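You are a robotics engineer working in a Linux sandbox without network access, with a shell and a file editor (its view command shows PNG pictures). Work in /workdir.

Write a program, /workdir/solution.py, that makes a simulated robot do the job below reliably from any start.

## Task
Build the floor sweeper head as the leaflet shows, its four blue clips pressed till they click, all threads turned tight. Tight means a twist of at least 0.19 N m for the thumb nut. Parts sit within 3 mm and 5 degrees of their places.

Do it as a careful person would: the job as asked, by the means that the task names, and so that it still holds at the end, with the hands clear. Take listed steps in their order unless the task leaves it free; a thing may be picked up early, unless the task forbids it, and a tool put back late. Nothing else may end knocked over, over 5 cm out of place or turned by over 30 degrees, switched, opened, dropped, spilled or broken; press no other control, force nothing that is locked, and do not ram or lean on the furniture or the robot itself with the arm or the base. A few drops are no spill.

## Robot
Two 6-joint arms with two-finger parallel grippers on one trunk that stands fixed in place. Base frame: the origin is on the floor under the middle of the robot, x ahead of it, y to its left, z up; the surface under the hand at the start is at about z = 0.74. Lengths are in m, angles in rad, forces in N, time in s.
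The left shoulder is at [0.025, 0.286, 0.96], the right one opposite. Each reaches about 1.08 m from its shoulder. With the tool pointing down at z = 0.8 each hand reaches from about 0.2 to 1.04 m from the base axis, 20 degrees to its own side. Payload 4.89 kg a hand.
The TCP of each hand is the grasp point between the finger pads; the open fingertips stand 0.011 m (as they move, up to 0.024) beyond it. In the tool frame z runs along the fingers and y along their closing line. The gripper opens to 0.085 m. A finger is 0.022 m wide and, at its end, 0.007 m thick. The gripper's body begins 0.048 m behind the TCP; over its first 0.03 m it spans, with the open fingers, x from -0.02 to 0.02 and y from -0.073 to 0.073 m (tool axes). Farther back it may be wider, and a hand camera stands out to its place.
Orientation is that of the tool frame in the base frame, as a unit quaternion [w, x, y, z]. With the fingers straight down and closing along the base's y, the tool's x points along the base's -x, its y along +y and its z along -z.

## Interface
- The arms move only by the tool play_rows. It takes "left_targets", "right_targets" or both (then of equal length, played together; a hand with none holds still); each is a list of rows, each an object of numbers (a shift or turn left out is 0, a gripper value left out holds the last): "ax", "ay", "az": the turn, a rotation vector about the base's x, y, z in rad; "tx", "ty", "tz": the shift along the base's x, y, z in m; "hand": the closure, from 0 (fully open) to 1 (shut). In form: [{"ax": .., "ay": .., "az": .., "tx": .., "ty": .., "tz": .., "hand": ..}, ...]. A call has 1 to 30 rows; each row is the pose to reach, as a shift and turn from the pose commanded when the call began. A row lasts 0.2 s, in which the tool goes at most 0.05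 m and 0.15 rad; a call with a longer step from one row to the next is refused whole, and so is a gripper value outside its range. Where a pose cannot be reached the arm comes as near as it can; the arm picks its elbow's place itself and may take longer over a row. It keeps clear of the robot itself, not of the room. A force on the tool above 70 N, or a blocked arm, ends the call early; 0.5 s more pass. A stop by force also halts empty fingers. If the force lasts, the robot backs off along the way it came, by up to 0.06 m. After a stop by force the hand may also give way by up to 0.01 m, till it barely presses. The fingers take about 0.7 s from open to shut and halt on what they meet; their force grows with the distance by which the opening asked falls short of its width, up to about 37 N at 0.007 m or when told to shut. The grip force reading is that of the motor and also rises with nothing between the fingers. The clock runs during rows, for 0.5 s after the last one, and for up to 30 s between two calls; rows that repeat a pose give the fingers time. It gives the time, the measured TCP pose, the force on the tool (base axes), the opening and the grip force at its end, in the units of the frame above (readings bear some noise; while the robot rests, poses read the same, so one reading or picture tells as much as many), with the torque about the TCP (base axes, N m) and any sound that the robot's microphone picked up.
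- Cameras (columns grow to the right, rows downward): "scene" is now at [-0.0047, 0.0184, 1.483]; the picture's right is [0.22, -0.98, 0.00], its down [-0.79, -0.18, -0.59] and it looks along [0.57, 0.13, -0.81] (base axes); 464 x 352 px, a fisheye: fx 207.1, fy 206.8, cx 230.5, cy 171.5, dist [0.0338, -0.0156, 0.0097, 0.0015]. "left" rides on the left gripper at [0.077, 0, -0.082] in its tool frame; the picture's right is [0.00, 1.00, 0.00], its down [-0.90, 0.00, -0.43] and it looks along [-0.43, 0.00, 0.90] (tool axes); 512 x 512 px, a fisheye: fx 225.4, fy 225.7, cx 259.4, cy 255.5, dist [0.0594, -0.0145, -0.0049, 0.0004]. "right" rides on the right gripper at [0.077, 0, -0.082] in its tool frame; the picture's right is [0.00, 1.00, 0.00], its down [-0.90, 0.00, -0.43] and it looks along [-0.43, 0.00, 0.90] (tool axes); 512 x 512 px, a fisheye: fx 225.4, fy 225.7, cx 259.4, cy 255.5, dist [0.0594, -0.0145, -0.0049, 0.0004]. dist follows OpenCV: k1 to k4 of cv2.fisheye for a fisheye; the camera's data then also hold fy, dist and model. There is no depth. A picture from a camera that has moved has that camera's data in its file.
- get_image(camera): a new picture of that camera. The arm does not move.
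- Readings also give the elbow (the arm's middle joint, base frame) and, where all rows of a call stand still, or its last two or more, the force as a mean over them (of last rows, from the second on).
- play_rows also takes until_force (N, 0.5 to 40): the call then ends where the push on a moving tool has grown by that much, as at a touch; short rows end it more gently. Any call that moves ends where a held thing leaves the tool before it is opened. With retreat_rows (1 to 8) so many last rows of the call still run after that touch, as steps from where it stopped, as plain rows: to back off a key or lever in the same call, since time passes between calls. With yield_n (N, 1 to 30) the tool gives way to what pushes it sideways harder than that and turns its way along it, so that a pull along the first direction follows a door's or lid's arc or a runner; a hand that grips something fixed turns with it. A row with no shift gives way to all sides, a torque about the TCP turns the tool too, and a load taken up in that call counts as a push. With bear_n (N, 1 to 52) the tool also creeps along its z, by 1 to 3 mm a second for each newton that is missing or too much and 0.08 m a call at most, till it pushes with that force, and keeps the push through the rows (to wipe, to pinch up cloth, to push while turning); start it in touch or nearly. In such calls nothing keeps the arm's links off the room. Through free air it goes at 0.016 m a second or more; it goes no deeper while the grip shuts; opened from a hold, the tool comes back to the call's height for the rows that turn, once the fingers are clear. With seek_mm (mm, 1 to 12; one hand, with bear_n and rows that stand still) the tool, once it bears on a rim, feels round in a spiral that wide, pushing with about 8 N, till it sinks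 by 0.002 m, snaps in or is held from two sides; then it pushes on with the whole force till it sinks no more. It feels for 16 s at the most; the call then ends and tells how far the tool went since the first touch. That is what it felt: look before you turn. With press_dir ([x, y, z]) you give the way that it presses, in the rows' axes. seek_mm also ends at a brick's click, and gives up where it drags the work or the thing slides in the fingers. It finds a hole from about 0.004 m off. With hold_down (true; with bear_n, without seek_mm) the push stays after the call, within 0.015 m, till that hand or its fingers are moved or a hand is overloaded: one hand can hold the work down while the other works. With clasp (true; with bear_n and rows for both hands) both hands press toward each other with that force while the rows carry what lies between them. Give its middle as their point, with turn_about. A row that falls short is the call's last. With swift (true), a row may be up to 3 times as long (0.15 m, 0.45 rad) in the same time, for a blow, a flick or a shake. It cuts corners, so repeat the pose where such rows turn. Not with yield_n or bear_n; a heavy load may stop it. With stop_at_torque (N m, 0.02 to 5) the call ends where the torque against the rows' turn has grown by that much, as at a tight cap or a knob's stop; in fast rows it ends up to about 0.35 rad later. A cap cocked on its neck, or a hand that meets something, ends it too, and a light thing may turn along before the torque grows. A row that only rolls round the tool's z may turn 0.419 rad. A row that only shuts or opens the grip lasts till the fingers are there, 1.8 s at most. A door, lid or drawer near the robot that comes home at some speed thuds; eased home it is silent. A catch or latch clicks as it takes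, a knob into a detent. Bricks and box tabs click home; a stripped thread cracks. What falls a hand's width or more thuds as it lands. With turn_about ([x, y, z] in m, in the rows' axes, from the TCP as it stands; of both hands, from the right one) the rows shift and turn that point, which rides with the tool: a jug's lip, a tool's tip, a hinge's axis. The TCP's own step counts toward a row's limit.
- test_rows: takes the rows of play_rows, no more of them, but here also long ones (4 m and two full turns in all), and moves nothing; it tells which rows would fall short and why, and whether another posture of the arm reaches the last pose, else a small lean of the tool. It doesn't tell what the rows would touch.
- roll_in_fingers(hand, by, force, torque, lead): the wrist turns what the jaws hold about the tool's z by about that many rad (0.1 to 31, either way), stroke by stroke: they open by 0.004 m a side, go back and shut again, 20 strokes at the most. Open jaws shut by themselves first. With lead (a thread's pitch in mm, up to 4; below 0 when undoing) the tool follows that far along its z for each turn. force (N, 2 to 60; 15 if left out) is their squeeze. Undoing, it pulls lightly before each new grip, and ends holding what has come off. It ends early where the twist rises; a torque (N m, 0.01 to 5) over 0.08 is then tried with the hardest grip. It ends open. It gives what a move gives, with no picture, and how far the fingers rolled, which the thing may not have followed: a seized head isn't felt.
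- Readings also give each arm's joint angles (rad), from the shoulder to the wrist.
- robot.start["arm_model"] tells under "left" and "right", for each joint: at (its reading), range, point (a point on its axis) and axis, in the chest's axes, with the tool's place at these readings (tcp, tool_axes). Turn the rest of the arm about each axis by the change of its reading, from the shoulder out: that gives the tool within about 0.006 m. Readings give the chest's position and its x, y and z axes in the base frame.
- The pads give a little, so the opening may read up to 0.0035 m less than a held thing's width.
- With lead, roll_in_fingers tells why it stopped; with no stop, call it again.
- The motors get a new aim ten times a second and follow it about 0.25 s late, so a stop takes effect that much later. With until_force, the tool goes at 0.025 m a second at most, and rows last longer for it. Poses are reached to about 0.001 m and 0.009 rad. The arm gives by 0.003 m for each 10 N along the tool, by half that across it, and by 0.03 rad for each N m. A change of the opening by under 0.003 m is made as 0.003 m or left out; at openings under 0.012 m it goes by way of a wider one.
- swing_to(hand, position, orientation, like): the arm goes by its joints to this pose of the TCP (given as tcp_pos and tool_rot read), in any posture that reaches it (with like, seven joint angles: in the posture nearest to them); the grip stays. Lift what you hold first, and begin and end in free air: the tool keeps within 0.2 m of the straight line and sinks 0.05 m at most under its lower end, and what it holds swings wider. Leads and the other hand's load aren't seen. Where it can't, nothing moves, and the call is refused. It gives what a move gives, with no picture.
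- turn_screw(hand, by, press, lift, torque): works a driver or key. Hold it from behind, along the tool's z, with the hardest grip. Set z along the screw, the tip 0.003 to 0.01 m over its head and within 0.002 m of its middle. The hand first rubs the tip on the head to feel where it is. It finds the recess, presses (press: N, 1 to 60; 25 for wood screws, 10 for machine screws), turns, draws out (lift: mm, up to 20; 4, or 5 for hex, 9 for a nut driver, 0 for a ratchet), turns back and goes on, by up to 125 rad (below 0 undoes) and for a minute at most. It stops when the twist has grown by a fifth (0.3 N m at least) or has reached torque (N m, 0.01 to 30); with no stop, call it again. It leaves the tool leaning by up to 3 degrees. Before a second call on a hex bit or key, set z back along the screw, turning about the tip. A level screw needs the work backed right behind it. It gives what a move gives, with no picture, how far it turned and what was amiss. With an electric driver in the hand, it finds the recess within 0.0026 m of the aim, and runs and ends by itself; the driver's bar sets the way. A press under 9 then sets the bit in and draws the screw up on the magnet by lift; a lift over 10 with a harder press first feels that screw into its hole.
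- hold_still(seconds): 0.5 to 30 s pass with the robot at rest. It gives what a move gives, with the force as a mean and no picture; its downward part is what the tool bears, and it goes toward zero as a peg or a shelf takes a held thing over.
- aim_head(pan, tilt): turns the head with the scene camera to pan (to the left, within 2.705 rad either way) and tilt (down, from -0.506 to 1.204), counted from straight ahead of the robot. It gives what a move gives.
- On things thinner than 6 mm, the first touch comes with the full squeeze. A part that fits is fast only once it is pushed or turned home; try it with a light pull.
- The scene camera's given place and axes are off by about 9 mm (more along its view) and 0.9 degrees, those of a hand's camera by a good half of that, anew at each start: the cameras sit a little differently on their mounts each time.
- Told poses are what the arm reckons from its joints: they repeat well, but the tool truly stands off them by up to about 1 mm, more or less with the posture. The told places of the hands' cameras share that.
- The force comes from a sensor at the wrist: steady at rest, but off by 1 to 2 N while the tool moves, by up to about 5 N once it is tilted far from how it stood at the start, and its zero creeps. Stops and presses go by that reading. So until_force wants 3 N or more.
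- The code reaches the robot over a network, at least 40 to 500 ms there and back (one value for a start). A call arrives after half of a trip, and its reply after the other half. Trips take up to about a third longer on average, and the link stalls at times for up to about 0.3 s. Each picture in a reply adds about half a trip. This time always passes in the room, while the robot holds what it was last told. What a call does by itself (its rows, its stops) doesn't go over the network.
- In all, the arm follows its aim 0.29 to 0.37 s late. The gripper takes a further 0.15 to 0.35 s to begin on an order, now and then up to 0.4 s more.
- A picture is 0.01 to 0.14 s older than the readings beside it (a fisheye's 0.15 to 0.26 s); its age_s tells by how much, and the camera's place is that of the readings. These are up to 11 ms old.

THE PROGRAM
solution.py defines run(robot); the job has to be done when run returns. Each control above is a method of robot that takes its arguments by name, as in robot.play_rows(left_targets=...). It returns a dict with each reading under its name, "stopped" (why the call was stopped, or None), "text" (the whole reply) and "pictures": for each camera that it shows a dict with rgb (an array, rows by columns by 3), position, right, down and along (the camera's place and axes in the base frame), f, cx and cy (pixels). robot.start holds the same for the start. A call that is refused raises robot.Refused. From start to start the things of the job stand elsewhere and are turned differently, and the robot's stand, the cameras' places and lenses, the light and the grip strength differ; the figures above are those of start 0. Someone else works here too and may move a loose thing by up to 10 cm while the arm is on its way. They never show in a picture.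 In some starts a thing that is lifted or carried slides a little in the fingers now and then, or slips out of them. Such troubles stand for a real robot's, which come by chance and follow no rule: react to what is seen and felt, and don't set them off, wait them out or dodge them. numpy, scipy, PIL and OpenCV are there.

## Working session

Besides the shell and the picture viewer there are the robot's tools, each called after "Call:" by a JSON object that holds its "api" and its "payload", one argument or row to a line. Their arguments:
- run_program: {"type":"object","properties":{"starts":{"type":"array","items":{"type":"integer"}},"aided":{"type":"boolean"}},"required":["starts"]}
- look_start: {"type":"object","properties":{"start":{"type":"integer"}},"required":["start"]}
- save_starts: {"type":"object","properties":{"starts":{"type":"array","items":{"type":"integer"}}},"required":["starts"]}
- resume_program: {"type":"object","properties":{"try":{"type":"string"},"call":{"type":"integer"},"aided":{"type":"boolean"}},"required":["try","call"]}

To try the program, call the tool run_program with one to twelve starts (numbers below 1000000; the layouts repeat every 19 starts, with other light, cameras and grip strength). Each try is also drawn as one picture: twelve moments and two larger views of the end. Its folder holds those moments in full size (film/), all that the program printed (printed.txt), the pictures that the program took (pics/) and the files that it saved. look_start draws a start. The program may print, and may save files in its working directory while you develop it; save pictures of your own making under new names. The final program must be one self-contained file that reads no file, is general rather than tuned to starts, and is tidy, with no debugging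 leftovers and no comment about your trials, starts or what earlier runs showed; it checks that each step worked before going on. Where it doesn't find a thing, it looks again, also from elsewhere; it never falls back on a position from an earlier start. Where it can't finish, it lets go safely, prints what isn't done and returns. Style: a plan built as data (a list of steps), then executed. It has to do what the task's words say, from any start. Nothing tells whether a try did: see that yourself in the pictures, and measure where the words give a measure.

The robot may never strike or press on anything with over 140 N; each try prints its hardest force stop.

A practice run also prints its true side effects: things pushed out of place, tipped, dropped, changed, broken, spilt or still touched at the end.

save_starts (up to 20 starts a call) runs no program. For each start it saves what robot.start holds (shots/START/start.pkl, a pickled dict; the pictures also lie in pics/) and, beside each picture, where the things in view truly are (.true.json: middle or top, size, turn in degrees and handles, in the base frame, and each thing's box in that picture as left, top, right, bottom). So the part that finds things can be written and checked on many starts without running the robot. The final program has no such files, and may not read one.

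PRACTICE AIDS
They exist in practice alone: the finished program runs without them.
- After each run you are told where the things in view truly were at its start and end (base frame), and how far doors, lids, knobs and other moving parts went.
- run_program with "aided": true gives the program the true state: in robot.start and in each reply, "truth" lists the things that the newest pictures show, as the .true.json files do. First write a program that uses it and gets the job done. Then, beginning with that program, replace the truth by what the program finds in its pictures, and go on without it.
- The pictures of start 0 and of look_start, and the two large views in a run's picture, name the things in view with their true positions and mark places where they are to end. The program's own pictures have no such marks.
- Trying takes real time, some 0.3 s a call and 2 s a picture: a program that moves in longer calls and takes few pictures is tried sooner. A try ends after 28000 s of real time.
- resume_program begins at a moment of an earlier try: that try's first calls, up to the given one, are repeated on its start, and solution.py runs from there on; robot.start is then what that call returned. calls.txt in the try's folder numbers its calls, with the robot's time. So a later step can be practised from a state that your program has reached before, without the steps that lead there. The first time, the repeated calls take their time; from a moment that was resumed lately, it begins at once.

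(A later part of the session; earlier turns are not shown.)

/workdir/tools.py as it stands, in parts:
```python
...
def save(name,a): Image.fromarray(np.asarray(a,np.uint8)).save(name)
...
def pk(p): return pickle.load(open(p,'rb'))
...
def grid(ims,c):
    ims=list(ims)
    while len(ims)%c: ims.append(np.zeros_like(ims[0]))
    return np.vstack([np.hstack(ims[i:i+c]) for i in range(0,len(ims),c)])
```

View /workdir/tmp/a.png

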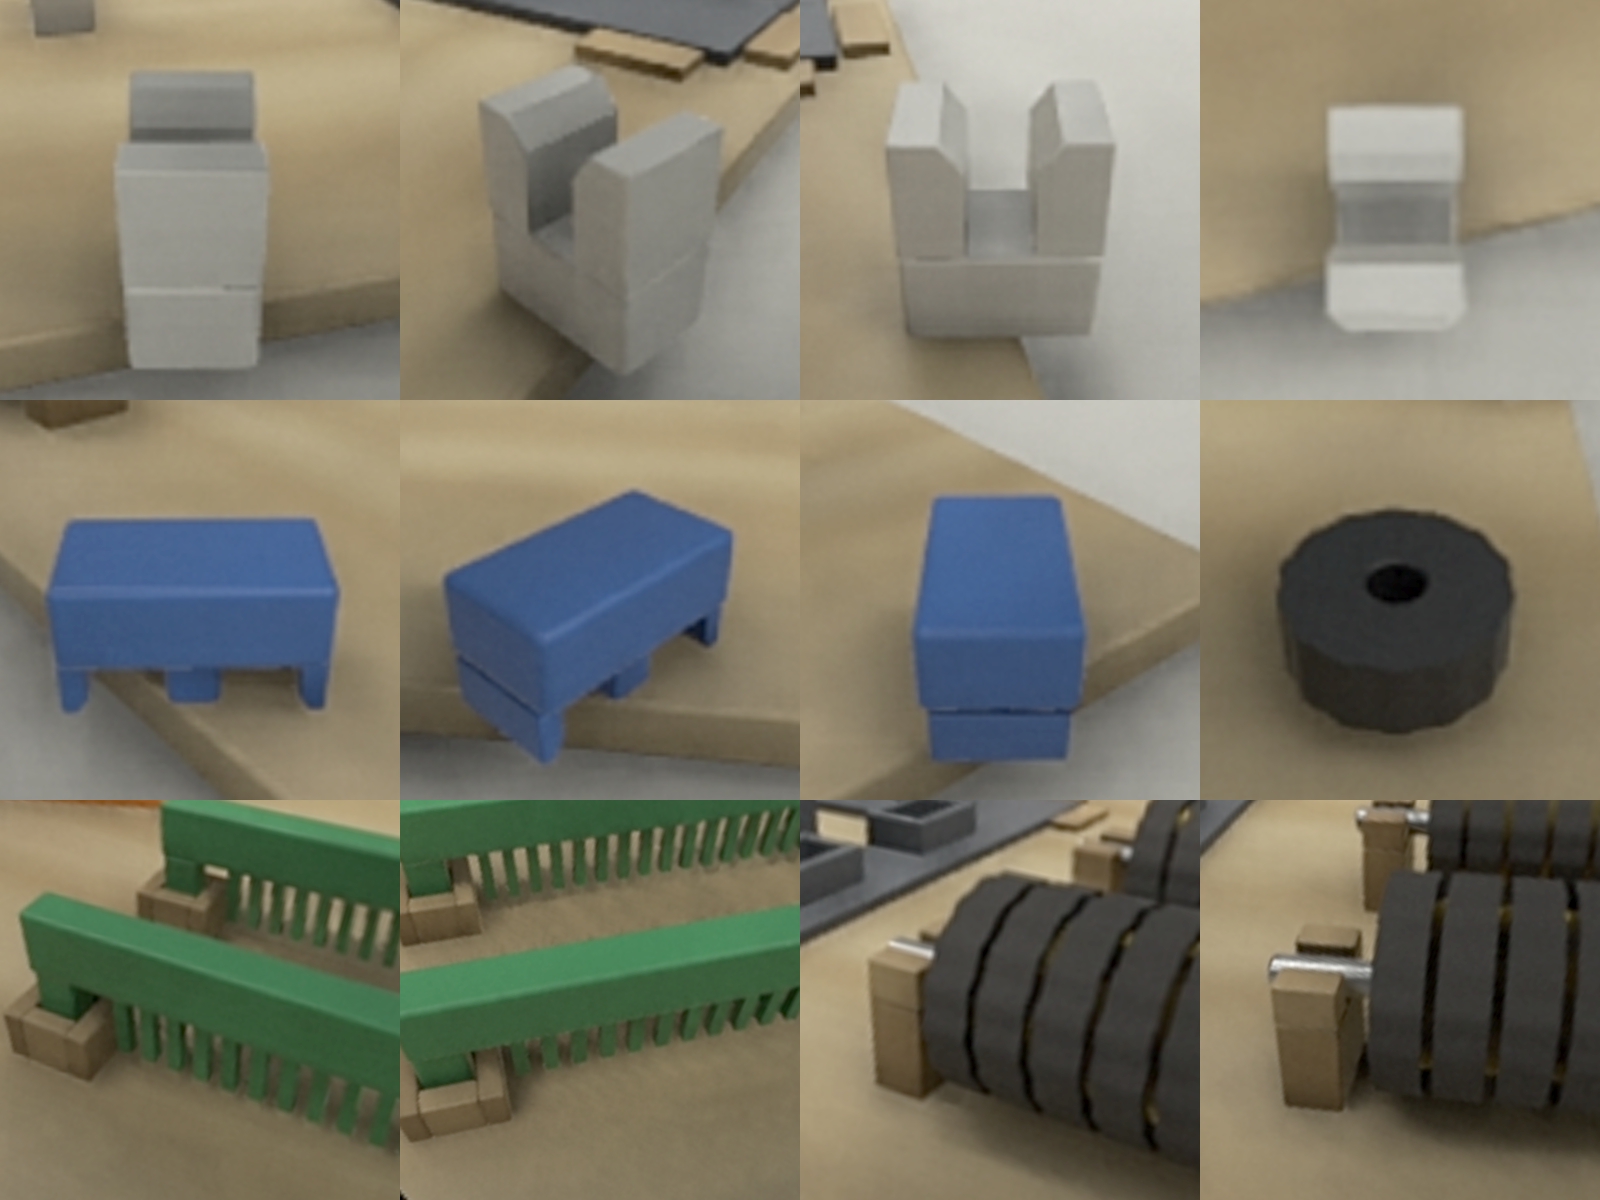

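View /workdir/tmp/b.png

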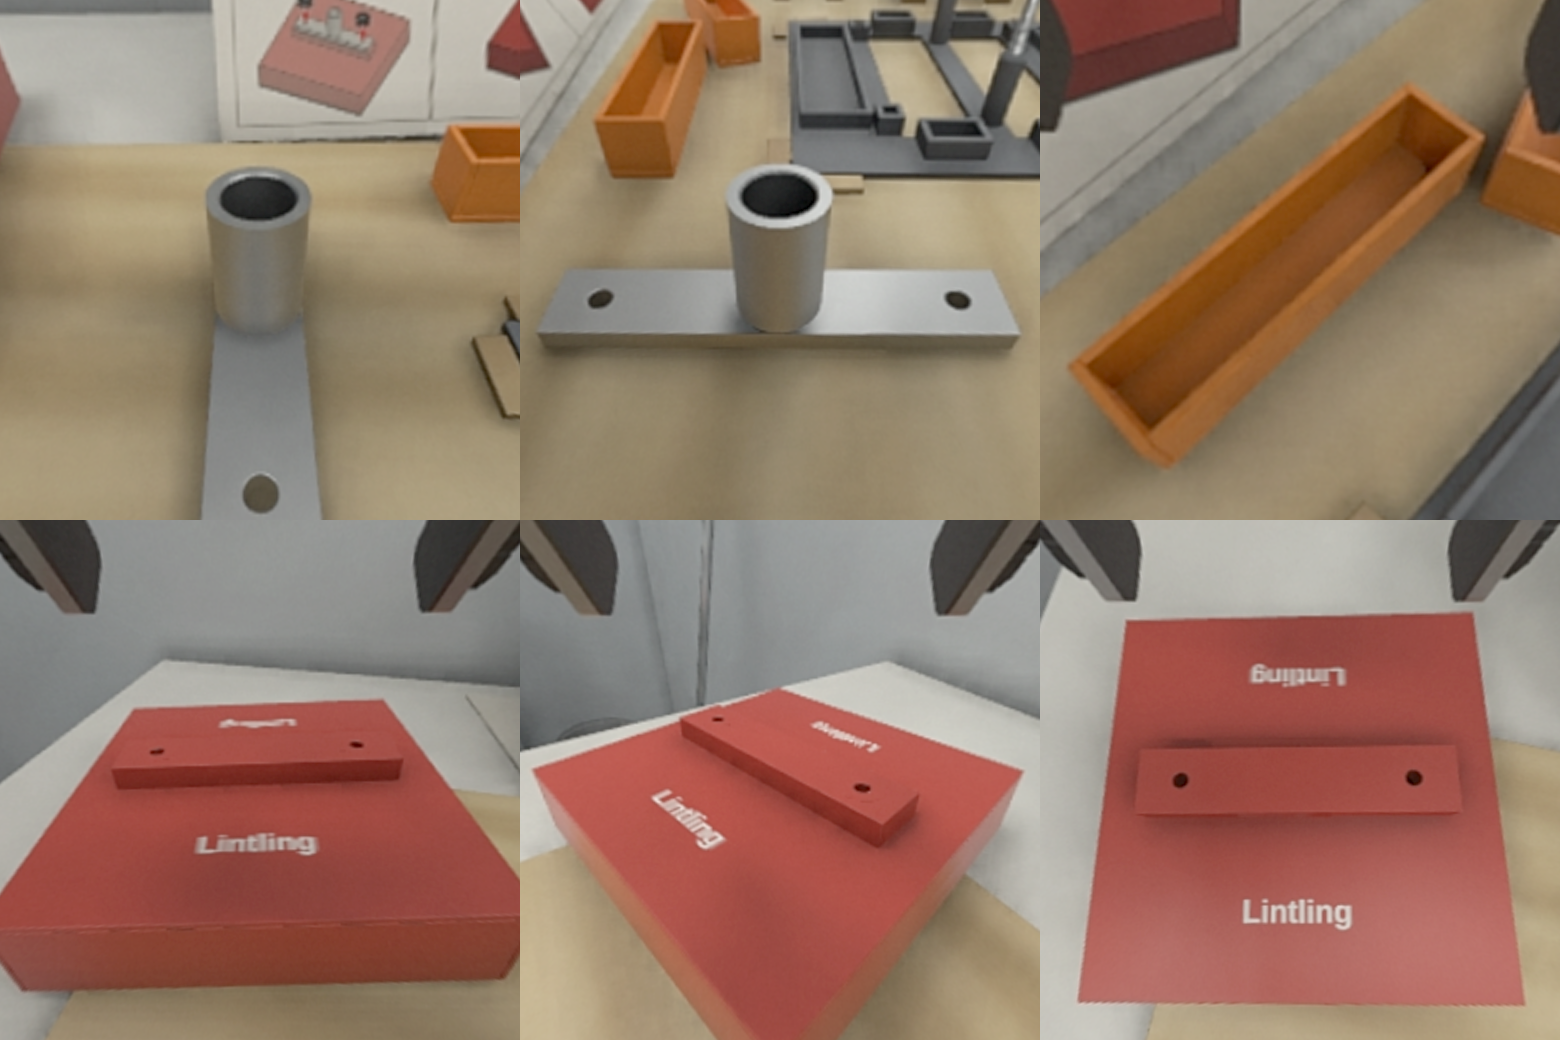

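```bash
mkdir -p /workdir/src; cd /workdir; cat > src/10_geom.py <<'EOF'
import itertools
from dataclasses import dataclass, field

import cv2
import numpy as np
from scipy import ndimage
from scipy.optimize import least_squares
from scipy.spatial import ConvexHull
from scipy.spatial.transform import Rotation

MM = 0.001
DEG = np.pi / 180
X, Y, Z = np.eye(3)


# ---------------------------------------------------------------- poses (4 x 4 matrices)

def pose(shift=(0, 0, 0), turn=(0, 0, 0)):
    """A pose from a shift and a rotation vector or matrix."""
    T = np.eye(4)
    T[:3, :3] = turn if np.ndim(turn) == 2 else Rotation.from_rotvec(turn).as_matrix()
    T[:3, 3] = shift
    return T


def inverse(T):
    return pose(-T[:3, :3].T @ T[:3, 3], T[:3, :3].T)


def place(T, points):
    return np.asarray(points) @ T[:3, :3].T + T[:3, 3]


def shifted(T, shift):
    return pose(T[:3, 3] + shift, T[:3, :3])


def nudged(T, step):
    """T shifted by step[:3] and turned about its own origin by step[3:], both in the outer axes."""
    return pose(T[:3, 3] + step[:3], Rotation.from_rotvec(step[3:]).as_matrix() @ T[:3, :3])


def between(A, B):
    """The step that nudges A to B."""
    return np.r_[B[:3, 3] - A[:3, 3], Rotation.from_matrix(B[:3, :3] @ A[:3, :3].T).as_rotvec()]


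def norm(v):
    return np.linalg.norm(v, axis=-1)


def unit(v):
    return v / np.maximum(norm(v), 1e-12)[..., None]


def heading(T):
    return np.arctan2(T[1, 0], T[0, 0])


# ---------------------------------------------------------------- shapes (unions of convex pieces, given in mm)

def box(x, y, z):
    """Corners of a box; each argument is a range, or a width about 0."""
    spans = [s if np.ndim(s) else (-s / 2, s / 2) for s in (x, y, z)]
    return np.array(list(itertools.product(*spans)), float)


def prism(outline, y):
    """An outline in x and z, drawn out along y."""
    return np.array([(x, side, z) for x, z in outline for side in (-y / 2, y / 2)], float)


def rod(diameter, z, x=0.0, y=0.0, sides=24):
    a = np.arange(sides) * 2 * np.pi / sides
    return np.array([(x + diameter / 2 * np.cos(t), y + diameter / 2 * np.sin(t), h) for t in a for h in z])


def frame(x, y, inner_x, inner_y, wall, z):
    """Four walls round a rectangular opening."""
    a, b = inner_x / 2, inner_y / 2
    walls = [box((a, a + wall), 2 * (b + wall), z), box((-a - wall, -a), 2 * (b + wall), z),
             box(2 * a, (b, b + wall), z), box(2 * a, (-b - wall, -b), z)]
    return [w + (x, y, 0) for w in walls]


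def mirrored(pieces, *axes):
    for axis in axes:
        pieces = pieces + [p * (1 - 2 * axis) for p in pieces]
    return pieces


class Shape:
    """A solid with sample points on its edges. Rings (x, y, z, diameter) are the rims of upright holes."""

    def __init__(self, pieces, rings=(), spacing=2.0):
        self.pieces = [np.asarray(p, float) * MM for p in pieces]
        self.corners = np.vstack(self.pieces)
        self.low, self.high = self.corners.min(0), self.corners.max(0)
        self.middle = (self.low + self.high) / 2
        self.radius = norm(self.corners - self.middle).max()
        planes, samples = [], []
        for piece in self.pieces:
            equations = ConvexHull(piece).equations
            faces = equations[np.unique(np.round(equations, 5) + 0.0, axis=0, return_index=True)[1]]
            planes.append(faces)
            samples += self._edges(piece, faces, spacing * MM)
        self.planes = np.vstack(planes)
        self.starts = np.cumsum([0] + [len(p) for p in planes[:-1]])
        samples = self._creases(np.array(samples))
        for x, y, z, diameter in rings:
            for t in np.linspace(0, 2 * np.pi, max(12, int(diameter * 4 / spacing)), endpoint=False):
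                out = np.array([np.cos(t), np.sin(t), 0])
                samples.append([(np.array([x, y, z]) + out * diameter / 2) * MM, np.cross(Z, out), Z, -out, Z])
        self.points, self.along, self.face_a, self.face_b, self.outward = np.array(samples).transpose(1, 0, 2)
        self.smooth = np.sum(self.face_a * self.face_b, 1) > 0.9

    @staticmethod
    def _edges(piece, faces, spacing):
        on = np.abs(piece @ faces[:, :3].T + faces[:, 3]) < 1e-7
        samples = []
        for i, j in np.argwhere(np.triu(on.T.astype(int) @ on == 2, 1)):
            a, b = piece[on[:, i] & on[:, j]]
            count = max(1, round(norm(b - a) / spacing))
            samples += [[a + (b - a) * (k + 0.5) / count, unit(b - a), faces[i, :3], faces[j, :3]]
                        for k in range(count)]
        return samples

    def _creases(self, samples):
        """Keeps the edge samples that are edges of the union too, each with a direction into free air."""
        point, _, a, b = samples.transpose(1, 0, 2)
        ways = np.array([unit(a + b), unit(a - b), unit(b - a)])
        free = np.array([self.distance(point + 0.1 * MM * way) > 0 for way in ways])
        keep = np.flatnonzero(free.all(0) | (free.sum(0) == 1))
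        keep = keep[np.unique(np.round(point[keep], 5), axis=0, return_index=True)[1]]
        return [[*samples[i], ways[free[:, i].argmax(), i]] for i in keep]

    def distance(self, points):
        """A lower bound of each point's distance from the solid; below 0 inside."""
        heights = points @ self.planes[:, :3].T + self.planes[:, 3]
        return np.maximum.reduceat(heights, self.starts, axis=1).min(1)

    def hides(self, points, eye, margin=0.0):
        """Whether the solid, grown by margin, lies between each point and the eye."""
        hidden = np.zeros(len(points), bool)
        sight = eye - points
        nearest = np.clip(np.sum((self.middle - points) * sight, 1) / np.sum(sight ** 2, 1), 0, 1)
        near = norm(points + nearest[:, None] * sight - self.middle) < self.radius + 2 * margin + MM
        if near.any():
            planes = self.planes.astype(np.float32)
            start = points[near].astype(np.float32) @ planes[:, :3].T + (planes[:, 3] - np.float32(margin))
            drop = start - (planes[:, :3] @ eye + planes[:, 3] - margin).astype(np.float32)
            drop[np.abs(drop) < 1e-9] = 1e-9
            t = start / drop
            enter = np.maximum.reduceat(np.where(drop > 0, t, 0), self.starts, axis=1)
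            leave = np.minimum.reduceat(np.where(drop < 0, t, 1), self.starts, axis=1)
            hidden[near] = (np.maximum(enter, 0) < np.minimum(leave, 1)).any(1)
        return hidden
EOF
cat > src/30_view.py <<'EOF'


# ---------------------------------------------------------------- pictures, and fitting shapes to them

class View:
    """A fisheye picture with the pose of its camera."""

    def __init__(self, picture, mount=np.eye(4)):
        axes = np.column_stack([picture["right"], picture["down"], picture["along"]])
        self.told = pose(picture["position"], Rotation.from_matrix(axes).as_matrix())
        self.pose = self.told @ mount
        self.focal = np.array([picture["f"], picture["fy"]])
        self.centre = np.array([picture["cx"], picture["cy"]])
        self.bend = np.r_[1.0, picture["dist"]]
        self.rgb = picture["rgb"].astype(np.float32)
        self.blockers = []

    @property
    def eye(self):
        return self.pose[:3, 3]

    def project(self, points):
        p = (points - self.eye) @ self.pose[:3, :3]
        off = np.maximum(np.hypot(p[..., 0], p[..., 1]), 1e-12)
        angle = np.arctan2(off, p[..., 2])
        radius = np.minimum(angle, 1.6) * np.polyval(self.bend[::-1], np.minimum(angle, 1.6) ** 2)
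        return self.centre + self.focal * p[..., :2] * (radius / off)[..., None]

    def rays(self, pixels):
        p = (np.asarray(pixels) - self.centre) / self.focal
        table = np.linspace(0, 1.6, 400)
        angle = np.interp(norm(p), table * np.polyval(self.bend[::-1], table ** 2), table)[..., None]
        return np.concatenate([unit(p) * np.sin(angle), np.cos(angle)], -1) @ self.pose[:3, :3].T

    def on_level(self, pixels, z):
        rays = self.rays(pixels)
        return self.eye + rays * ((z - self.eye[2]) / np.minimum(rays[..., 2:], -1e-3))

    def covers(self, pixels):
        return norm(pixels - self.centre) < 245

    def sample(self, image, pixels):
        pixels = pixels.astype(np.float32)
        return cv2.remap(image, pixels[..., 0], pixels[..., 1], cv2.INTER_LINEAR, borderMode=cv2.BORDER_REPLICATE)

    def clear(self, points, others=(), margin=0.7 * MM):
        """Which points are in the picture and hidden neither by the fingers nor by the other (shape, pose)s."""
        seen = self.covers(self.project(points))
        for shape, T in itertools.chain(self.blockers, others):
            back = inverse(T)
            seen[seen] = ~shape.hides(place(back, points[seen]), place(back, self.eye), margin)
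        return seen


def visible_edges(view, shape, T, others=()):
    """Indices of the shape's edge samples that show in the view."""
    eye = place(inverse(T), view.eye)
    sight = unit(eye - shape.points)
    a, b = np.sum(shape.face_a * sight, 1), np.sum(shape.face_b * sight, 1)
    shows = np.where(shape.smooth, a * b < 0, True) & (np.abs(np.sum(shape.along * sight, 1)) < 0.97)
    index = np.flatnonzero(shows)
    index = index[~shape.hides(shape.points[index] + 0.15 * MM * shape.outward[index], eye)]
    return index[view.clear(place(T, shape.points[index]), others)]


def edge_normals(view, points, along):
    """Pixels of edge points, the edges' normals there, and how far a shift of a point moves it along that normal."""
    pixels = view.project(points)
    slopes = (view.project(points[:, None] + 1e-5 * np.eye(3)) - pixels[:, None]) / 1e-5
    normals = unit(np.einsum("ki,kij->kj", along, slopes)) @ np.array([[0, 1], [-1, 0]])
    return pixels, normals, np.einsum("kij,kj->ki", slopes, normals)


def nearest_edges(view, pixels, normals, reach):
    """Along each normal, the offset in pixels and the strength of the likeliest colour edge."""
    step = 0.5
    offsets = np.arange(-np.ceil(2 * reach) - 4, np.ceil(2 * reach) + 5) * step
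    lines = pixels[:, None] + offsets[:, None] * normals[:, None]
    sideways = 1.2 * normals[:, None, ::-1] * (1, -1)
    colours = sum(view.sample(view.rgb, lines + k * sideways) for k in (-1, 0, 1)) / 3
    slope = norm(ndimage.gaussian_filter1d(colours, 1.0, axis=1, order=1))[:, 3:-3] / step
    left, middle, right = slope[:, :-2], slope[:, 1:-1], slope[:, 2:]
    offsets = offsets[4:-4]
    merit = np.where((middle >= left) & (middle > right), np.sqrt(middle) * np.exp(-(offsets / reach) ** 2), 0)
    best = (np.arange(len(pixels)), merit.argmax(1))
    curve = np.minimum(left[best] - 2 * middle[best] + right[best], -1e-6)
    fine = np.clip((left[best] - right[best]) / curve / 2, -1, 1) * step
    return offsets[best[1]] + fine, np.where(merit[best] > 0, middle[best], 0)


def firmness(shift, turn):
    """Information matrix of a pose that is known to these shifts and turns along the outer axes."""
    return np.diag(1 / np.r_[np.broadcast_to(shift, 3), np.broadcast_to(turn, 3)] ** 2)


@dataclass
class Fit:
    pose: np.ndarray
    support: float
    count: int
    information: np.ndarray


def fit_edges(views, shape, T, prior, others=(), reaches=(6, 4, 3, 2, 1.5, 1.5), anchor=None):
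    """Moves the pose T till the shape's edges lie on the pictures' edges; prior ties it to the anchor."""
    anchor = T if anchor is None else anchor
    support, count, information = 0.0, 0, prior
    for reach in reaches:
        rows, offsets, strengths = [], [], []
        for view in views:
            index = visible_edges(view, shape, T, others)
            if len(index):
                points = place(T, shape.points[index])
                pixels, normals, slopes = edge_normals(view, points, shape.along[index] @ T[:3, :3].T)
                offset, strength = nearest_edges(view, pixels, normals, reach)
                rows.append(np.hstack([slopes, np.cross(points - T[:3, 3], slopes)]))
                offsets.append(offset)
                strengths.append(strength)
        if not rows:
            break
        rows, offsets, strengths = np.vstack(rows), np.concatenate(offsets), np.concatenate(strengths)
        trust = strengths ** 2 / (strengths ** 2 + 10.0 ** 2)
        step, drift = np.zeros(6), between(anchor, T)
        for scale in np.array([1.0, 0.5, 0.3, 0.25]) * reach:
            weights = trust / (1 + ((offsets - rows @ step) / scale) ** 2) ** 2
            information = (rows.T * weights) @ rows + prior
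            step = np.linalg.solve(information, (rows.T * weights) @ offsets - prior @ drift)
        T = nudged(T, step)
        support, count = np.mean(trust * np.exp(-((offsets - rows @ step) / 0.8) ** 2)), len(rows)
    return Fit(T, support, count, information)
EOF
cat > meas.py <<'EOF'
exec(open('/workdir/src/10_geom.py').read()); exec(open('/workdir/src/30_view.py').read())
from tools import pk, save, grid
import pickle
def overlay(view,items,target,w,n=500,gamma=0.7,others=()):
    d=unit(np.asarray(target)-view.eye)
    u=np.cross(d,Z)
    if norm(u)<0.25: u=-view.pose[:3,0]+d*(view.pose[:3,0]@d)
    u=unit(u);v=np.cross(d,u);D=norm(np.asarray(target)-view.eye)
    a=(np.arange(n)-n/2)*w/n;A,B=np.meshgrid(a,a)
    uv=view.project(np.asarray(target)+A[...,None]*u+B[...,None]*v).astype(np.float32)
    im=cv2.remap(view.rgb,uv[...,0],uv[...,1],cv2.INTER_CUBIC)
    im=(255*(np.clip(im,0,255)/255)**gamma).astype(np.uint8)
    for k,(sh,T) in enumerate(items):
        P=place(T,sh.points[visible_edges(view,sh,T,list(others)+[it for j,it in enumerate(items) if j!=k])])-view.eye
        q=np.stack([P@u,P@v],1)/(P@d)[:,None]*D*n/w+n/2
        for x,y in q[(P@d)>0]:
            if 0<=x<n and 0<=y<n: cv2.circle(im,(int(x*16),int(y*16)),14,[(255,0,255),(255,255,0),(0,255,255)][k%3],-1,cv2.LINE_AA,4)
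    return im
def edge_report(views,Ts,shape,reach=1.5,sym=(1,1,0),minn=10):
    """per symmetric straight edge: triangulated offsets"""
    G={}
    for view,T in zip(views,Ts):
        idx=visible_edges(view,shape,T)
        px,nr,sl=edge_normals(view,place(T,shape.points[idx]),shape.along[idx]@T[:3,:3].T)
        off,st=nearest_edges(view,px,nr,reach); sl=sl@T[:3,:3]
        for i,o,s,g in zip(idx,off,st,sl):
            ax=np.abs(shape.along[i]).argmax()
            if abs(shape.along[i][ax])<0.999 or shape.smooth[i]: continue
            p=shape.points[i]; sg=np.where(np.array(sym)&(p<0),-1,1); k=[j for j in range(3) if j!=ax]
            G.setdefault(('xyz'[ax],)+tuple(np.round((p*sg)[k]*1000,2)),[]).append([*(g*sg)[k]/1000,o,s])
    for key in sorted(G):
        a=np.array(G[key]); w0=a[:,3]**2/(a[:,3]**2+100); w=w0
        if w0.sum()<minn: continue
        for _ in range(6):
            H=(a[:,:2].T*w)@a[:,:2]+np.eye(2)*0.5; s=np.linalg.solve(H,(a[:,:2].T*w)@a[:,2]); r=a[:,2]-a[:,:2]@s; w=w0/(1+(r/0.4)**2)**2
        sd=np.sqrt(np.diag(np.linalg.inv(H)))
        print('%s (%6.2f,%6.2f) -> (%6.2f,%6.2f) sd %.2f %.2f n %4d in %.2f'%(*key,key[1]+s[0],key[2]+s[1],*sd,w0.sum(),w.sum()/w0.sum()))
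EOF
cat > m1.py <<'EOF'
from meas import *
pl=3.0
pieces=mirrored([box(200,(68,100),(0,pl))],Y)+mirrored([box((45,100),136,(0,pl))],X)+[box(16,136,(0,pl))]
pieces+=mirrored(frame(28,80,23,15,3,(pl,13))+frame(55,62,6,9,3,(pl,13)),X,Y)+mirrored(frame(80,0,29,121,3,(pl,11)),X)
pieces+=mirrored([rod(12,(pl,45),0,55),rod(6,(45,80),0,55)],Y)
ch=Shape(pieces,spacing=2.5); print(len(ch.points),len(ch.planes))
base=Shape(pieces[:5],spacing=2.5)
import time
V=[View(pk(f'runs/003_start17/ch_{i}.pkl')) for i in range(12)]
Ts=[]
for v in V:
    t=time.time()
    T=pose([0.576,0.094,0.75])
    f=fit_edges([v],base,T,firmness(0.01,0.02),reaches=(12,12,8,6,4,3,2))
    f=fit_edges([v],ch,f.pose,firmness(0.01,0.02),reaches=(2,1.5))
    Ts.append(f.pose); print(np.round(between(T,f.pose)*[1000,1000,1000,57.3,57.3,57.3],2),round(f.support,2),f.count,round(time.time()-t,2))
save('tmp/a.png',grid([overlay(V[i],[(ch,Ts[i])],Ts[i][:3,3]+[0,0,0.02],0.27,800) for i in (0,5,4,6)],2))
EOF
python3 m1.py
```

```text
4996 374
[-1.07  1.03  8.91  0.29  0.91  0.4 ] 0.46 2359 0.14
[-0.68 -3.07  8.26  0.08  0.61  0.31] 0.46 2361 0.12
[ 3.32 -5.43  9.08 -0.69 -0.52  0.2 ] 0.41 2350 0.12
[ 6.64 -3.97  8.81 -0.43 -0.24  0.3 ] 0.48 2410 0.12
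[ 3.01 -8.09  4.14 -0.5  -0.07  0.44] 0.49 2344 0.12
[-4.24  1.02  5.3  -0.1   0.14  0.38] 0.48 2277 0.16
[-5.48  1.25  3.24 -0.17  0.55  0.57] 0.52 2203 0.17
[-0.52  6.53  5.12  0.21  0.33  0.4 ] 0.46 2289 0.09
[ 6.13  7.92  2.39  0.52 -0.09  0.48] 0.53 2279 0.09
[ 5.8   4.81  8.77  0.56 -0.56  0.45] 0.39 2368 0.09
[10.08  2.41  8.46  0.05 -0.78  0.34] 0.51 2406 0.09
[-0.12  1.62  9.09  0.18  0.56  0.21] 0.51 2356 0.08
```

View /workdir/tmp/a.png

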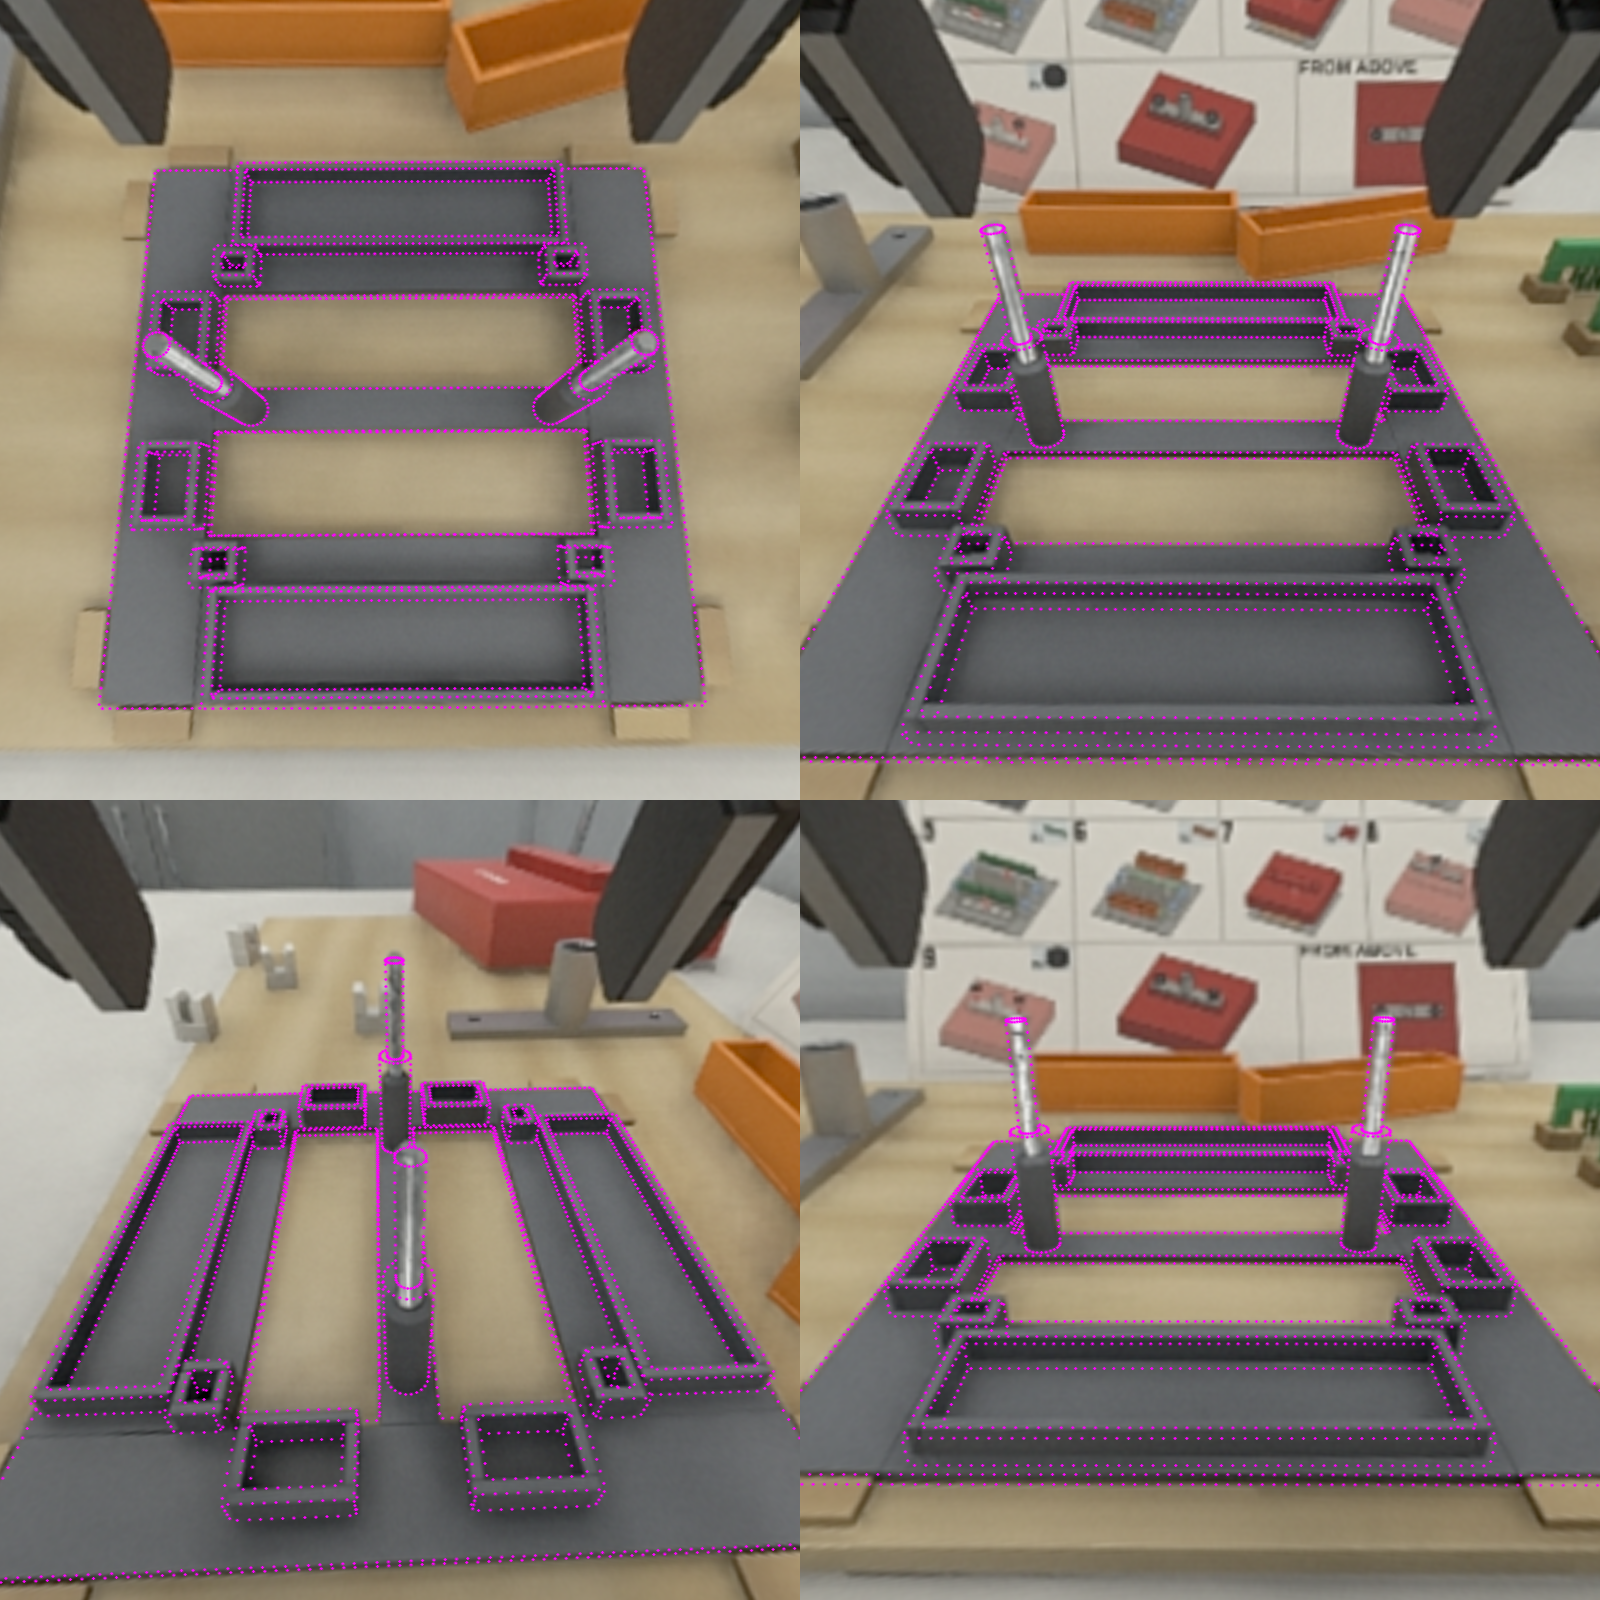

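```bash
cd /workdir; cat >> meas.py <<'EOF'
def handeye(V,fits,T0,M0=np.eye(4),scale=False):
    rel=[inverse(v.pose)@f.pose for v,f in zip(V,fits)]
    def res(x):
        M=M0@pose(x[:3],x[3:6]); T=nudged(T0,x[6:12]); out=[]
        for v,r in zip(V,rel):
            r=r.copy(); r[:3,3]*=1+x[12]
            out.append(between(T,v.told@M@r)*[1000,1000,1000,200,200,200])
        return np.r_[np.concatenate(out),x[12]*(0.01 if scale else 1e5)]
    s=least_squares(res,np.zeros(13),loss='soft_l1',f_scale=0.5)
    x=s.x
    return M0@pose(x[:3],x[3:6]),nudged(T0,x[6:12]),x[12],s.fun[:-1].reshape(-1,6)
def show(T): return np.round(between(np.eye(4),T)*[1000,1000,1000,57.3,57.3,57.3],2)
EOF
cat > m1.py <<'EOF'
from meas import *
np.set_printoptions(suppress=True,linewidth=200)
pl=4.0
pieces=mirrored([box(200,(69,100),(0,pl))],Y)+mirrored([box((45.5,100),138,(0,pl))],X)+[box(16,138,(0,pl))]
pieces+=mirrored(frame(28,80,23,15,2.5,(pl,13))+frame(55,62,6,9,3,(pl,13)),X,Y)+mirrored(frame(80,0,29,122,3,(pl,11)),X)
pieces+=mirrored([rod(11,(pl,37),0,55),rod(6,(37,80),0,55)],Y)
ch=Shape(pieces,spacing=2.5); base=Shape(pieces[:5],spacing=2.5)
pics=[pk(f'runs/003_start17/ch_{i}.pkl') for i in range(12)]
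M=np.eye(4);T=pose([0.576,0.094,0.75])
for it in range(3):
    V=[View(p,M) for p in pics]; F=[]
    for v in V:
        f=fit_edges([v],base,T,firmness(0.01,0.02),reaches=(12,12,8,6,4,3,2)) if it==0 else Fit(T,0,0,0)
        F.append(fit_edges([v],ch,f.pose,firmness(0.01,0.02),reaches=(3,2,1.5,1.5)))
    M,T,s,r=handeye(V,F,T,M,True)
    print(show(M),show(T),s)
print(np.round(r,2))
edge_report(V,[f.pose for f in F],ch,2.5,minn=25)
pickle.dump(M,open('tmp/M17L.pkl','wb'))
EOF
python3 m1.py
```

```text
[-0.11 -0.23  8.82 -0.54 -0.44  0.28] [580.53  93.57 750.26  -0.02  -0.08  -0.1 ] -0.0009064324961224097
[-0.09 -0.48  8.72 -0.56 -0.43  0.25] [580.5   93.66 750.1   -0.02  -0.06  -0.06] -6.677199043708849e-05
[-0.06 -0.53  8.76 -0.57 -0.44  0.26] [580.51  93.66 750.08  -0.02  -0.06  -0.07] -0.0001389241548039359
[[ 0.13  0.11  0.11  0.11  0.33 -0.03]
 [-0.11  0.01  0.19 -0.05  0.76 -0.34]
 [ 0.02  0.06 -0.73  1.8  -0.22 -0.01]
 [ 0.41  0.4   0.27  0.42 -0.62  0.17]
 [-0.18  0.4  -0.52  0.46 -0.07  0.14]
 [-0.82 -0.09  0.94 -0.29  0.19 -0.04]
 [-0.35 -0.01  1.15 -0.23  0.57  0.3 ]
 [-0.08  0.15  0.22 -0.47 -0.24 -0.24]
 [ 0.16 -0.75 -0.76 -0.29 -0.03 -0.05]
 [ 0.07 -0.02 -0.92 -1.69 -0.61  0.37]
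 [ 0.52 -0.04  0.18  0.12 -1.04 -0.08]
 [ 0.02 -0.5  -0.17  0.25  1.98 -0.15]]
x ( 54.50,  4.00) -> ( 54.86,  4.24) sd 0.18 0.37 n  104 in 0.52
x ( 54.50, 13.00) -> ( 54.62, 13.67) sd 0.10 0.21 n  166 in 0.62
x ( 57.50, 13.00) -> ( 57.56, 13.78) sd 0.15 0.32 n   84 in 0.53
x ( 61.00,  4.00) -> ( 61.18,  3.82) sd 0.11 0.22 n  321 in 0.47
x ( 61.00, 11.00) -> ( 60.72, 12.44) sd 0.09 0.20 n  523 in 0.54
x ( 64.00,  4.00) -> ( 63.53,  4.34) sd 0.42 0.62 n   40 in 0.66
x ( 64.00, 11.00) -> ( 63.47, 11.41) sd 0.09 0.19 n  512 in 0.36
x ( 66.50, 13.00) -> ( 66.44, 13.77) sd 0.14 0.27 n   82 in 0.64
x ( 69.00,  0.00) -> ( 68.95,  0.67) sd 0.09 0.19 n  462 in 0.64
x ( 69.00,  4.00) -> ( 68.90,  1.06) sd 0.09 0.21 n  473 in 0.54
x ( 69.50, 13.00) -> ( 68.94, 12.97) sd 0.18 0.35 n  116 in 0.22
x ( 70.00,  4.00) -> ( 69.05,  1.09) sd 0.18 0.31 n  295 in 0.44
x ( 70.00, 13.00) -> ( 69.86, 13.37) sd 0.09 0.16 n  430 in 0.64
x ( 72.50, 13.00) -> ( 72.53, 13.96) sd 0.06 0.14 n  366 in 0.64
x ( 87.50,  4.00) -> ( 87.80,  3.71) sd 0.27 0.50 n  196 in 0.36
x ( 87.50, 13.00) -> ( 87.56, 13.82) sd 0.07 0.14 n  383 in 0.58
x ( 90.00,  4.00) -> ( 90.09,  3.50) sd 0.21 0.46 n   36 in 0.74
x ( 90.00, 13.00) -> ( 90.24, 13.44) sd 0.08 0.16 n  410 in 0.31
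x (100.00,  0.00) -> (100.25,  0.44) sd 0.17 0.41 n  148 in 0.69
x (100.00,  4.00) -> (100.07,  3.70) sd 0.04 0.08 n 1650 in 0.51
y (  8.00,  0.00) -> (  8.02,  0.80) sd 0.06 0.16 n  593 in 0.67
y (  8.00,  4.00) -> (  8.24,  3.61) sd 0.04 0.10 n 1027 in 0.57
y ( 14.00,  4.00) -> ( 13.67,  3.63) sd 0.14 0.28 n  171 in 0.43
y ( 14.00, 13.00) -> ( 13.70, 12.22) sd 0.14 0.22 n  283 in 0.21
y ( 16.50,  4.00) -> ( 15.32,  4.33) sd 0.32 0.56 n   46 in 0.41
y ( 16.50, 13.00) -> ( 15.67, 14.01) sd 0.08 0.19 n  226 in 0.59
y ( 39.50,  4.00) -> ( 39.18,  3.94) sd 0.32 0.52 n   93 in 0.33
y ( 39.50, 13.00) -> ( 39.05, 13.05) sd 0.16 0.38 n  262 in 0.43
y ( 42.00,  4.00) -> ( 40.92,  3.91) sd 0.29 0.45 n   75 in 0.34
y ( 42.00, 13.00) -> ( 41.25, 13.78) sd 0.11 0.25 n  248 in 0.30
y ( 45.50,  0.00) -> ( 46.13,  0.58) sd 0.07 0.16 n  948 in 0.60
y ( 45.50,  4.00) -> ( 45.43,  2.86) sd 0.04 0.11 n 1157 in 0.58
y ( 49.00,  4.00) -> ( 49.33,  4.41) sd 0.26 0.94 n  123 in 0.23
y ( 49.00, 13.00) -> ( 49.19, 13.12) sd 0.18 0.37 n  236 in 0.13
y ( 52.00, 13.00) -> ( 50.03, 13.81) sd 0.15 0.28 n  134 in 0.60
y ( 58.00,  4.00) -> ( 57.96,  3.91) sd 0.71 1.29 n   62 in 0.05
y ( 58.00, 13.00) -> ( 57.69, 12.13) sd 0.13 0.23 n  170 in 0.40
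y ( 61.00, 13.00) -> ( 60.76, 12.17) sd 0.13 0.26 n  205 in 0.27
y ( 62.50,  4.00) -> ( 61.51,  4.28) sd 0.08 0.16 n  777 in 0.61
y ( 62.50, 11.00) -> ( 62.30, 11.06) sd 0.05 0.09 n 1076 in 0.44
y ( 65.50,  4.00) -> ( 63.91,  4.16) sd 0.17 0.25 n  113 in 0.68
y ( 65.50, 11.00) -> ( 64.94, 10.75) sd 0.13 0.23 n  775 in 0.23
y ( 94.50,  4.00) -> ( 94.62,  3.08) sd 0.11 0.18 n  889 in 0.58
y ( 94.50, 11.00) -> ( 93.35, 13.23) sd 0.10 0.15 n 1083 in 0.53
y ( 97.50,  4.00) -> ( 96.88,  4.89) sd 0.68 0.75 n   58 in 0.42
y ( 97.50, 11.00) -> ( 97.40, 11.22) sd 0.07 0.13 n 1005 in 0.46
y (100.00,  0.00) -> ( 99.92,  0.10) sd 0.10 0.19 n  218 in 0.45
y (100.00,  4.00) -> (100.08,  3.97) sd 0.05 0.12 n  919 in 0.34
z ( 14.00, 70.00) -> ( 12.75, 69.42) sd 0.23 0.34 n   94 in 0.31
z ( 14.00, 90.00) -> ( 13.61, 90.28) sd 0.32 0.28 n   82 in 0.26
z ( 16.50, 87.50) -> ( 15.12, 87.13) sd 0.34 0.54 n   40 in 0.31
z ( 39.50, 87.50) -> ( 39.85, 87.23) sd 0.35 0.52 n   92 in 0.22
z ( 42.00, 70.00) -> ( 41.48, 70.15) sd 0.20 0.30 n   84 in 0.47
z ( 42.00, 90.00) -> ( 41.57, 90.15) sd 0.34 0.34 n   43 in 0.36
z ( 45.50, 69.00) -> ( 46.24, 68.69) sd 0.44 1.05 n   28 in 0.21
z ( 49.00, 54.50) -> ( 48.45, 54.39) sd 0.34 0.23 n   76 in 0.27
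z ( 49.00, 69.50) -> ( 48.86, 69.55) sd 0.33 0.34 n   88 in 0.26
z ( 58.00, 66.50) -> ( 57.73, 66.82) sd 0.36 0.28 n   87 in 0.27
z ( 61.00, 54.50) -> ( 61.13, 54.79) sd 0.31 0.21 n  105 in 0.29
z ( 94.50, 61.00) -> ( 94.11, 61.31) sd 0.46 0.37 n   74 in 0.22
```

```bash
cd /workdir; python3 - <<'EOF'
s=open('m1.py').read()
s=s.replace("frame(28,80,23,15,2.5,(pl,13))+frame(55,62,6,9,3,(pl,13)),X,Y)+mirrored(frame(80,0,29,122,3,(pl,11)),X)","frame(27.5,80,23.4,15.2,2.5,(pl,14))+frame(53.5,62,7,9,2.5,(pl,14)),X,Y)+mirrored(frame(79,0,29.5,121.5,2.5,(pl,13)),X)")
s=s.replace("45.5,100","46,100")
s=s.replace("print(np.round(r,2))","")
s+='''
save('tmp/a.png',grid([overlay(V[i],[(ch,F[i].pose)],place(F[i].pose,np.array(t)*MM),0.075,520) for i,t in ((0,(-50,60,10)),(5,(-55,-60,10)),(4,(50,-62,10)),(6,(0,55,50)),(8,(50,62,10)),(2,(-50,-62,10)))],3))
'''
open('m1.py','w').write(s)
EOF
python3 m1.py | awk '$(NF-2)>70 || NR<4'
```

```text
[ 0.15 -0.46  8.22 -0.54 -0.49  0.31] [580.54  93.63 749.75   0.04  -0.02  -0.14] 0.000926007995510839
[ 0.21 -0.53  8.17 -0.54 -0.51  0.32] [580.54  93.67 749.7    0.04  -0.02  -0.15] 0.0012800064025318934
[ 0.21 -0.53  8.17 -0.54 -0.51  0.32] [580.54  93.67 749.7    0.04  -0.02  -0.15] 0.001286116342840023
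x ( 55.00,  4.00) -> ( 54.88,  4.50) sd 0.16 0.31 n  133 in 0.59
x ( 55.00, 14.00) -> ( 54.71, 14.09) sd 0.09 0.19 n  211 in 0.70
x ( 57.50, 14.00) -> ( 57.62, 14.42) sd 0.11 0.24 n  131 in 0.69
x ( 60.75,  4.00) -> ( 61.16,  3.95) sd 0.11 0.22 n  313 in 0.56
x ( 60.75, 13.00) -> ( 60.65, 13.11) sd 0.06 0.12 n  514 in 0.75
x ( 63.25, 13.00) -> ( 63.29, 12.84) sd 0.06 0.15 n  519 in 0.43
x ( 66.50, 14.00) -> ( 66.48, 14.14) sd 0.11 0.20 n  128 in 0.77
x ( 69.00,  0.00) -> ( 69.01,  1.02) sd 0.09 0.18 n  460 in 0.77
x ( 69.00,  4.00) -> ( 68.88,  1.42) sd 0.09 0.20 n  519 in 0.60
x ( 69.00, 14.00) -> ( 68.92, 13.01) sd 0.17 0.32 n  161 in 0.18
x ( 69.90,  4.00) -> ( 69.07,  1.11) sd 0.14 0.25 n  338 in 0.63
x ( 69.90, 14.00) -> ( 69.85, 13.95) sd 0.07 0.14 n  428 in 0.70
x ( 72.40, 14.00) -> ( 72.60, 14.46) sd 0.07 0.13 n  368 in 0.74
x ( 87.60,  4.00) -> ( 87.71,  4.35) sd 0.26 0.49 n  173 in 0.47
x ( 87.60, 14.00) -> ( 87.59, 14.11) sd 0.06 0.12 n  386 in 0.76
x ( 90.10, 14.00) -> ( 90.31, 13.87) sd 0.07 0.16 n  399 in 0.34
x (100.00,  0.00) -> (100.25,  0.77) sd 0.17 0.42 n  148 in 0.68
x (100.00,  4.00) -> (100.12,  3.99) sd 0.04 0.07 n 1650 in 0.57
y (  8.00,  0.00) -> (  8.18,  0.63) sd 0.06 0.13 n  594 in 0.77
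y (  8.00,  4.00) -> (  8.07,  3.67) sd 0.04 0.09 n 1028 in 0.58
y ( 13.30,  4.00) -> ( 13.44,  3.71) sd 0.15 0.29 n  171 in 0.37
y ( 13.30, 14.00) -> ( 13.02, 13.35) sd 0.08 0.20 n  259 in 0.54
y ( 15.80, 14.00) -> ( 15.70, 13.73) sd 0.07 0.17 n  231 in 0.69
y ( 39.20,  4.00) -> ( 38.97,  3.99) sd 0.22 0.43 n   86 in 0.48
y ( 39.20, 14.00) -> ( 38.70, 13.93) sd 0.07 0.17 n  263 in 0.66
y ( 41.70,  4.00) -> ( 41.07,  3.95) sd 0.22 0.40 n   79 in 0.45
y ( 41.70, 14.00) -> ( 41.43, 13.67) sd 0.09 0.17 n  242 in 0.49
y ( 46.00,  0.00) -> ( 46.12,  0.54) sd 0.06 0.14 n  947 in 0.74
y ( 46.00,  4.00) -> ( 45.60,  2.59) sd 0.05 0.13 n 1146 in 0.43
y ( 47.50,  4.00) -> ( 47.48,  4.22) sd 0.24 0.49 n  144 in 0.21
y ( 47.50, 14.00) -> ( 47.13, 13.55) sd 0.11 0.27 n  239 in 0.55
y ( 50.00, 14.00) -> ( 49.93, 13.99) sd 0.09 0.19 n  172 in 0.73
y ( 57.00, 14.00) -> ( 56.72, 13.96) sd 0.10 0.22 n  173 in 0.64
y ( 59.50, 14.00) -> ( 59.57, 13.81) sd 0.08 0.17 n  225 in 0.53
y ( 61.75,  4.00) -> ( 61.69,  4.01) sd 0.09 0.17 n  785 in 0.61
y ( 61.75, 13.00) -> ( 61.51, 12.64) sd 0.05 0.10 n 1080 in 0.69
y ( 64.25,  4.00) -> ( 64.18,  4.55) sd 0.14 0.23 n  151 in 0.85
y ( 64.25, 13.00) -> ( 64.18, 12.81) sd 0.04 0.09 n  808 in 0.58
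y ( 93.75,  4.00) -> ( 93.47,  4.61) sd 0.11 0.17 n  870 in 0.70
y ( 93.75, 13.00) -> ( 93.50, 13.05) sd 0.04 0.08 n 1068 in 0.75
y ( 96.25,  4.00) -> ( 95.98,  4.06) sd 0.17 0.28 n   84 in 0.59
y ( 96.25, 13.00) -> ( 96.27, 12.86) sd 0.05 0.08 n 1050 in 0.41
y (100.00,  0.00) -> (100.18,  0.39) sd 0.08 0.19 n  218 in 0.68
y (100.00,  4.00) -> (100.21,  4.28) sd 0.05 0.12 n  903 in 0.49
z ( 13.30, 69.90) -> ( 12.70, 69.83) sd 0.18 0.25 n   90 in 0.44
z ( 13.30, 90.10) -> ( 12.84, 90.41) sd 0.26 0.26 n   77 in 0.40
z ( 39.20, 87.60) -> ( 39.67, 87.30) sd 0.35 0.54 n   88 in 0.23
z ( 41.70, 69.90) -> ( 41.66, 70.53) sd 0.22 0.33 n   81 in 0.43
z ( 47.50, 55.00) -> ( 46.96, 54.80) sd 0.23 0.20 n   94 in 0.40
z ( 47.50, 69.00) -> ( 47.47, 69.58) sd 0.29 0.26 n   92 in 0.25
z ( 57.00, 66.50) -> ( 57.56, 66.89) sd 0.30 0.29 n   82 in 0.30
z ( 59.50, 55.00) -> ( 59.27, 54.84) sd 0.33 0.23 n   96 in 0.34
z ( 93.75, 60.75) -> ( 94.21, 60.93) sd 0.45 0.26 n   94 in 0.24
```

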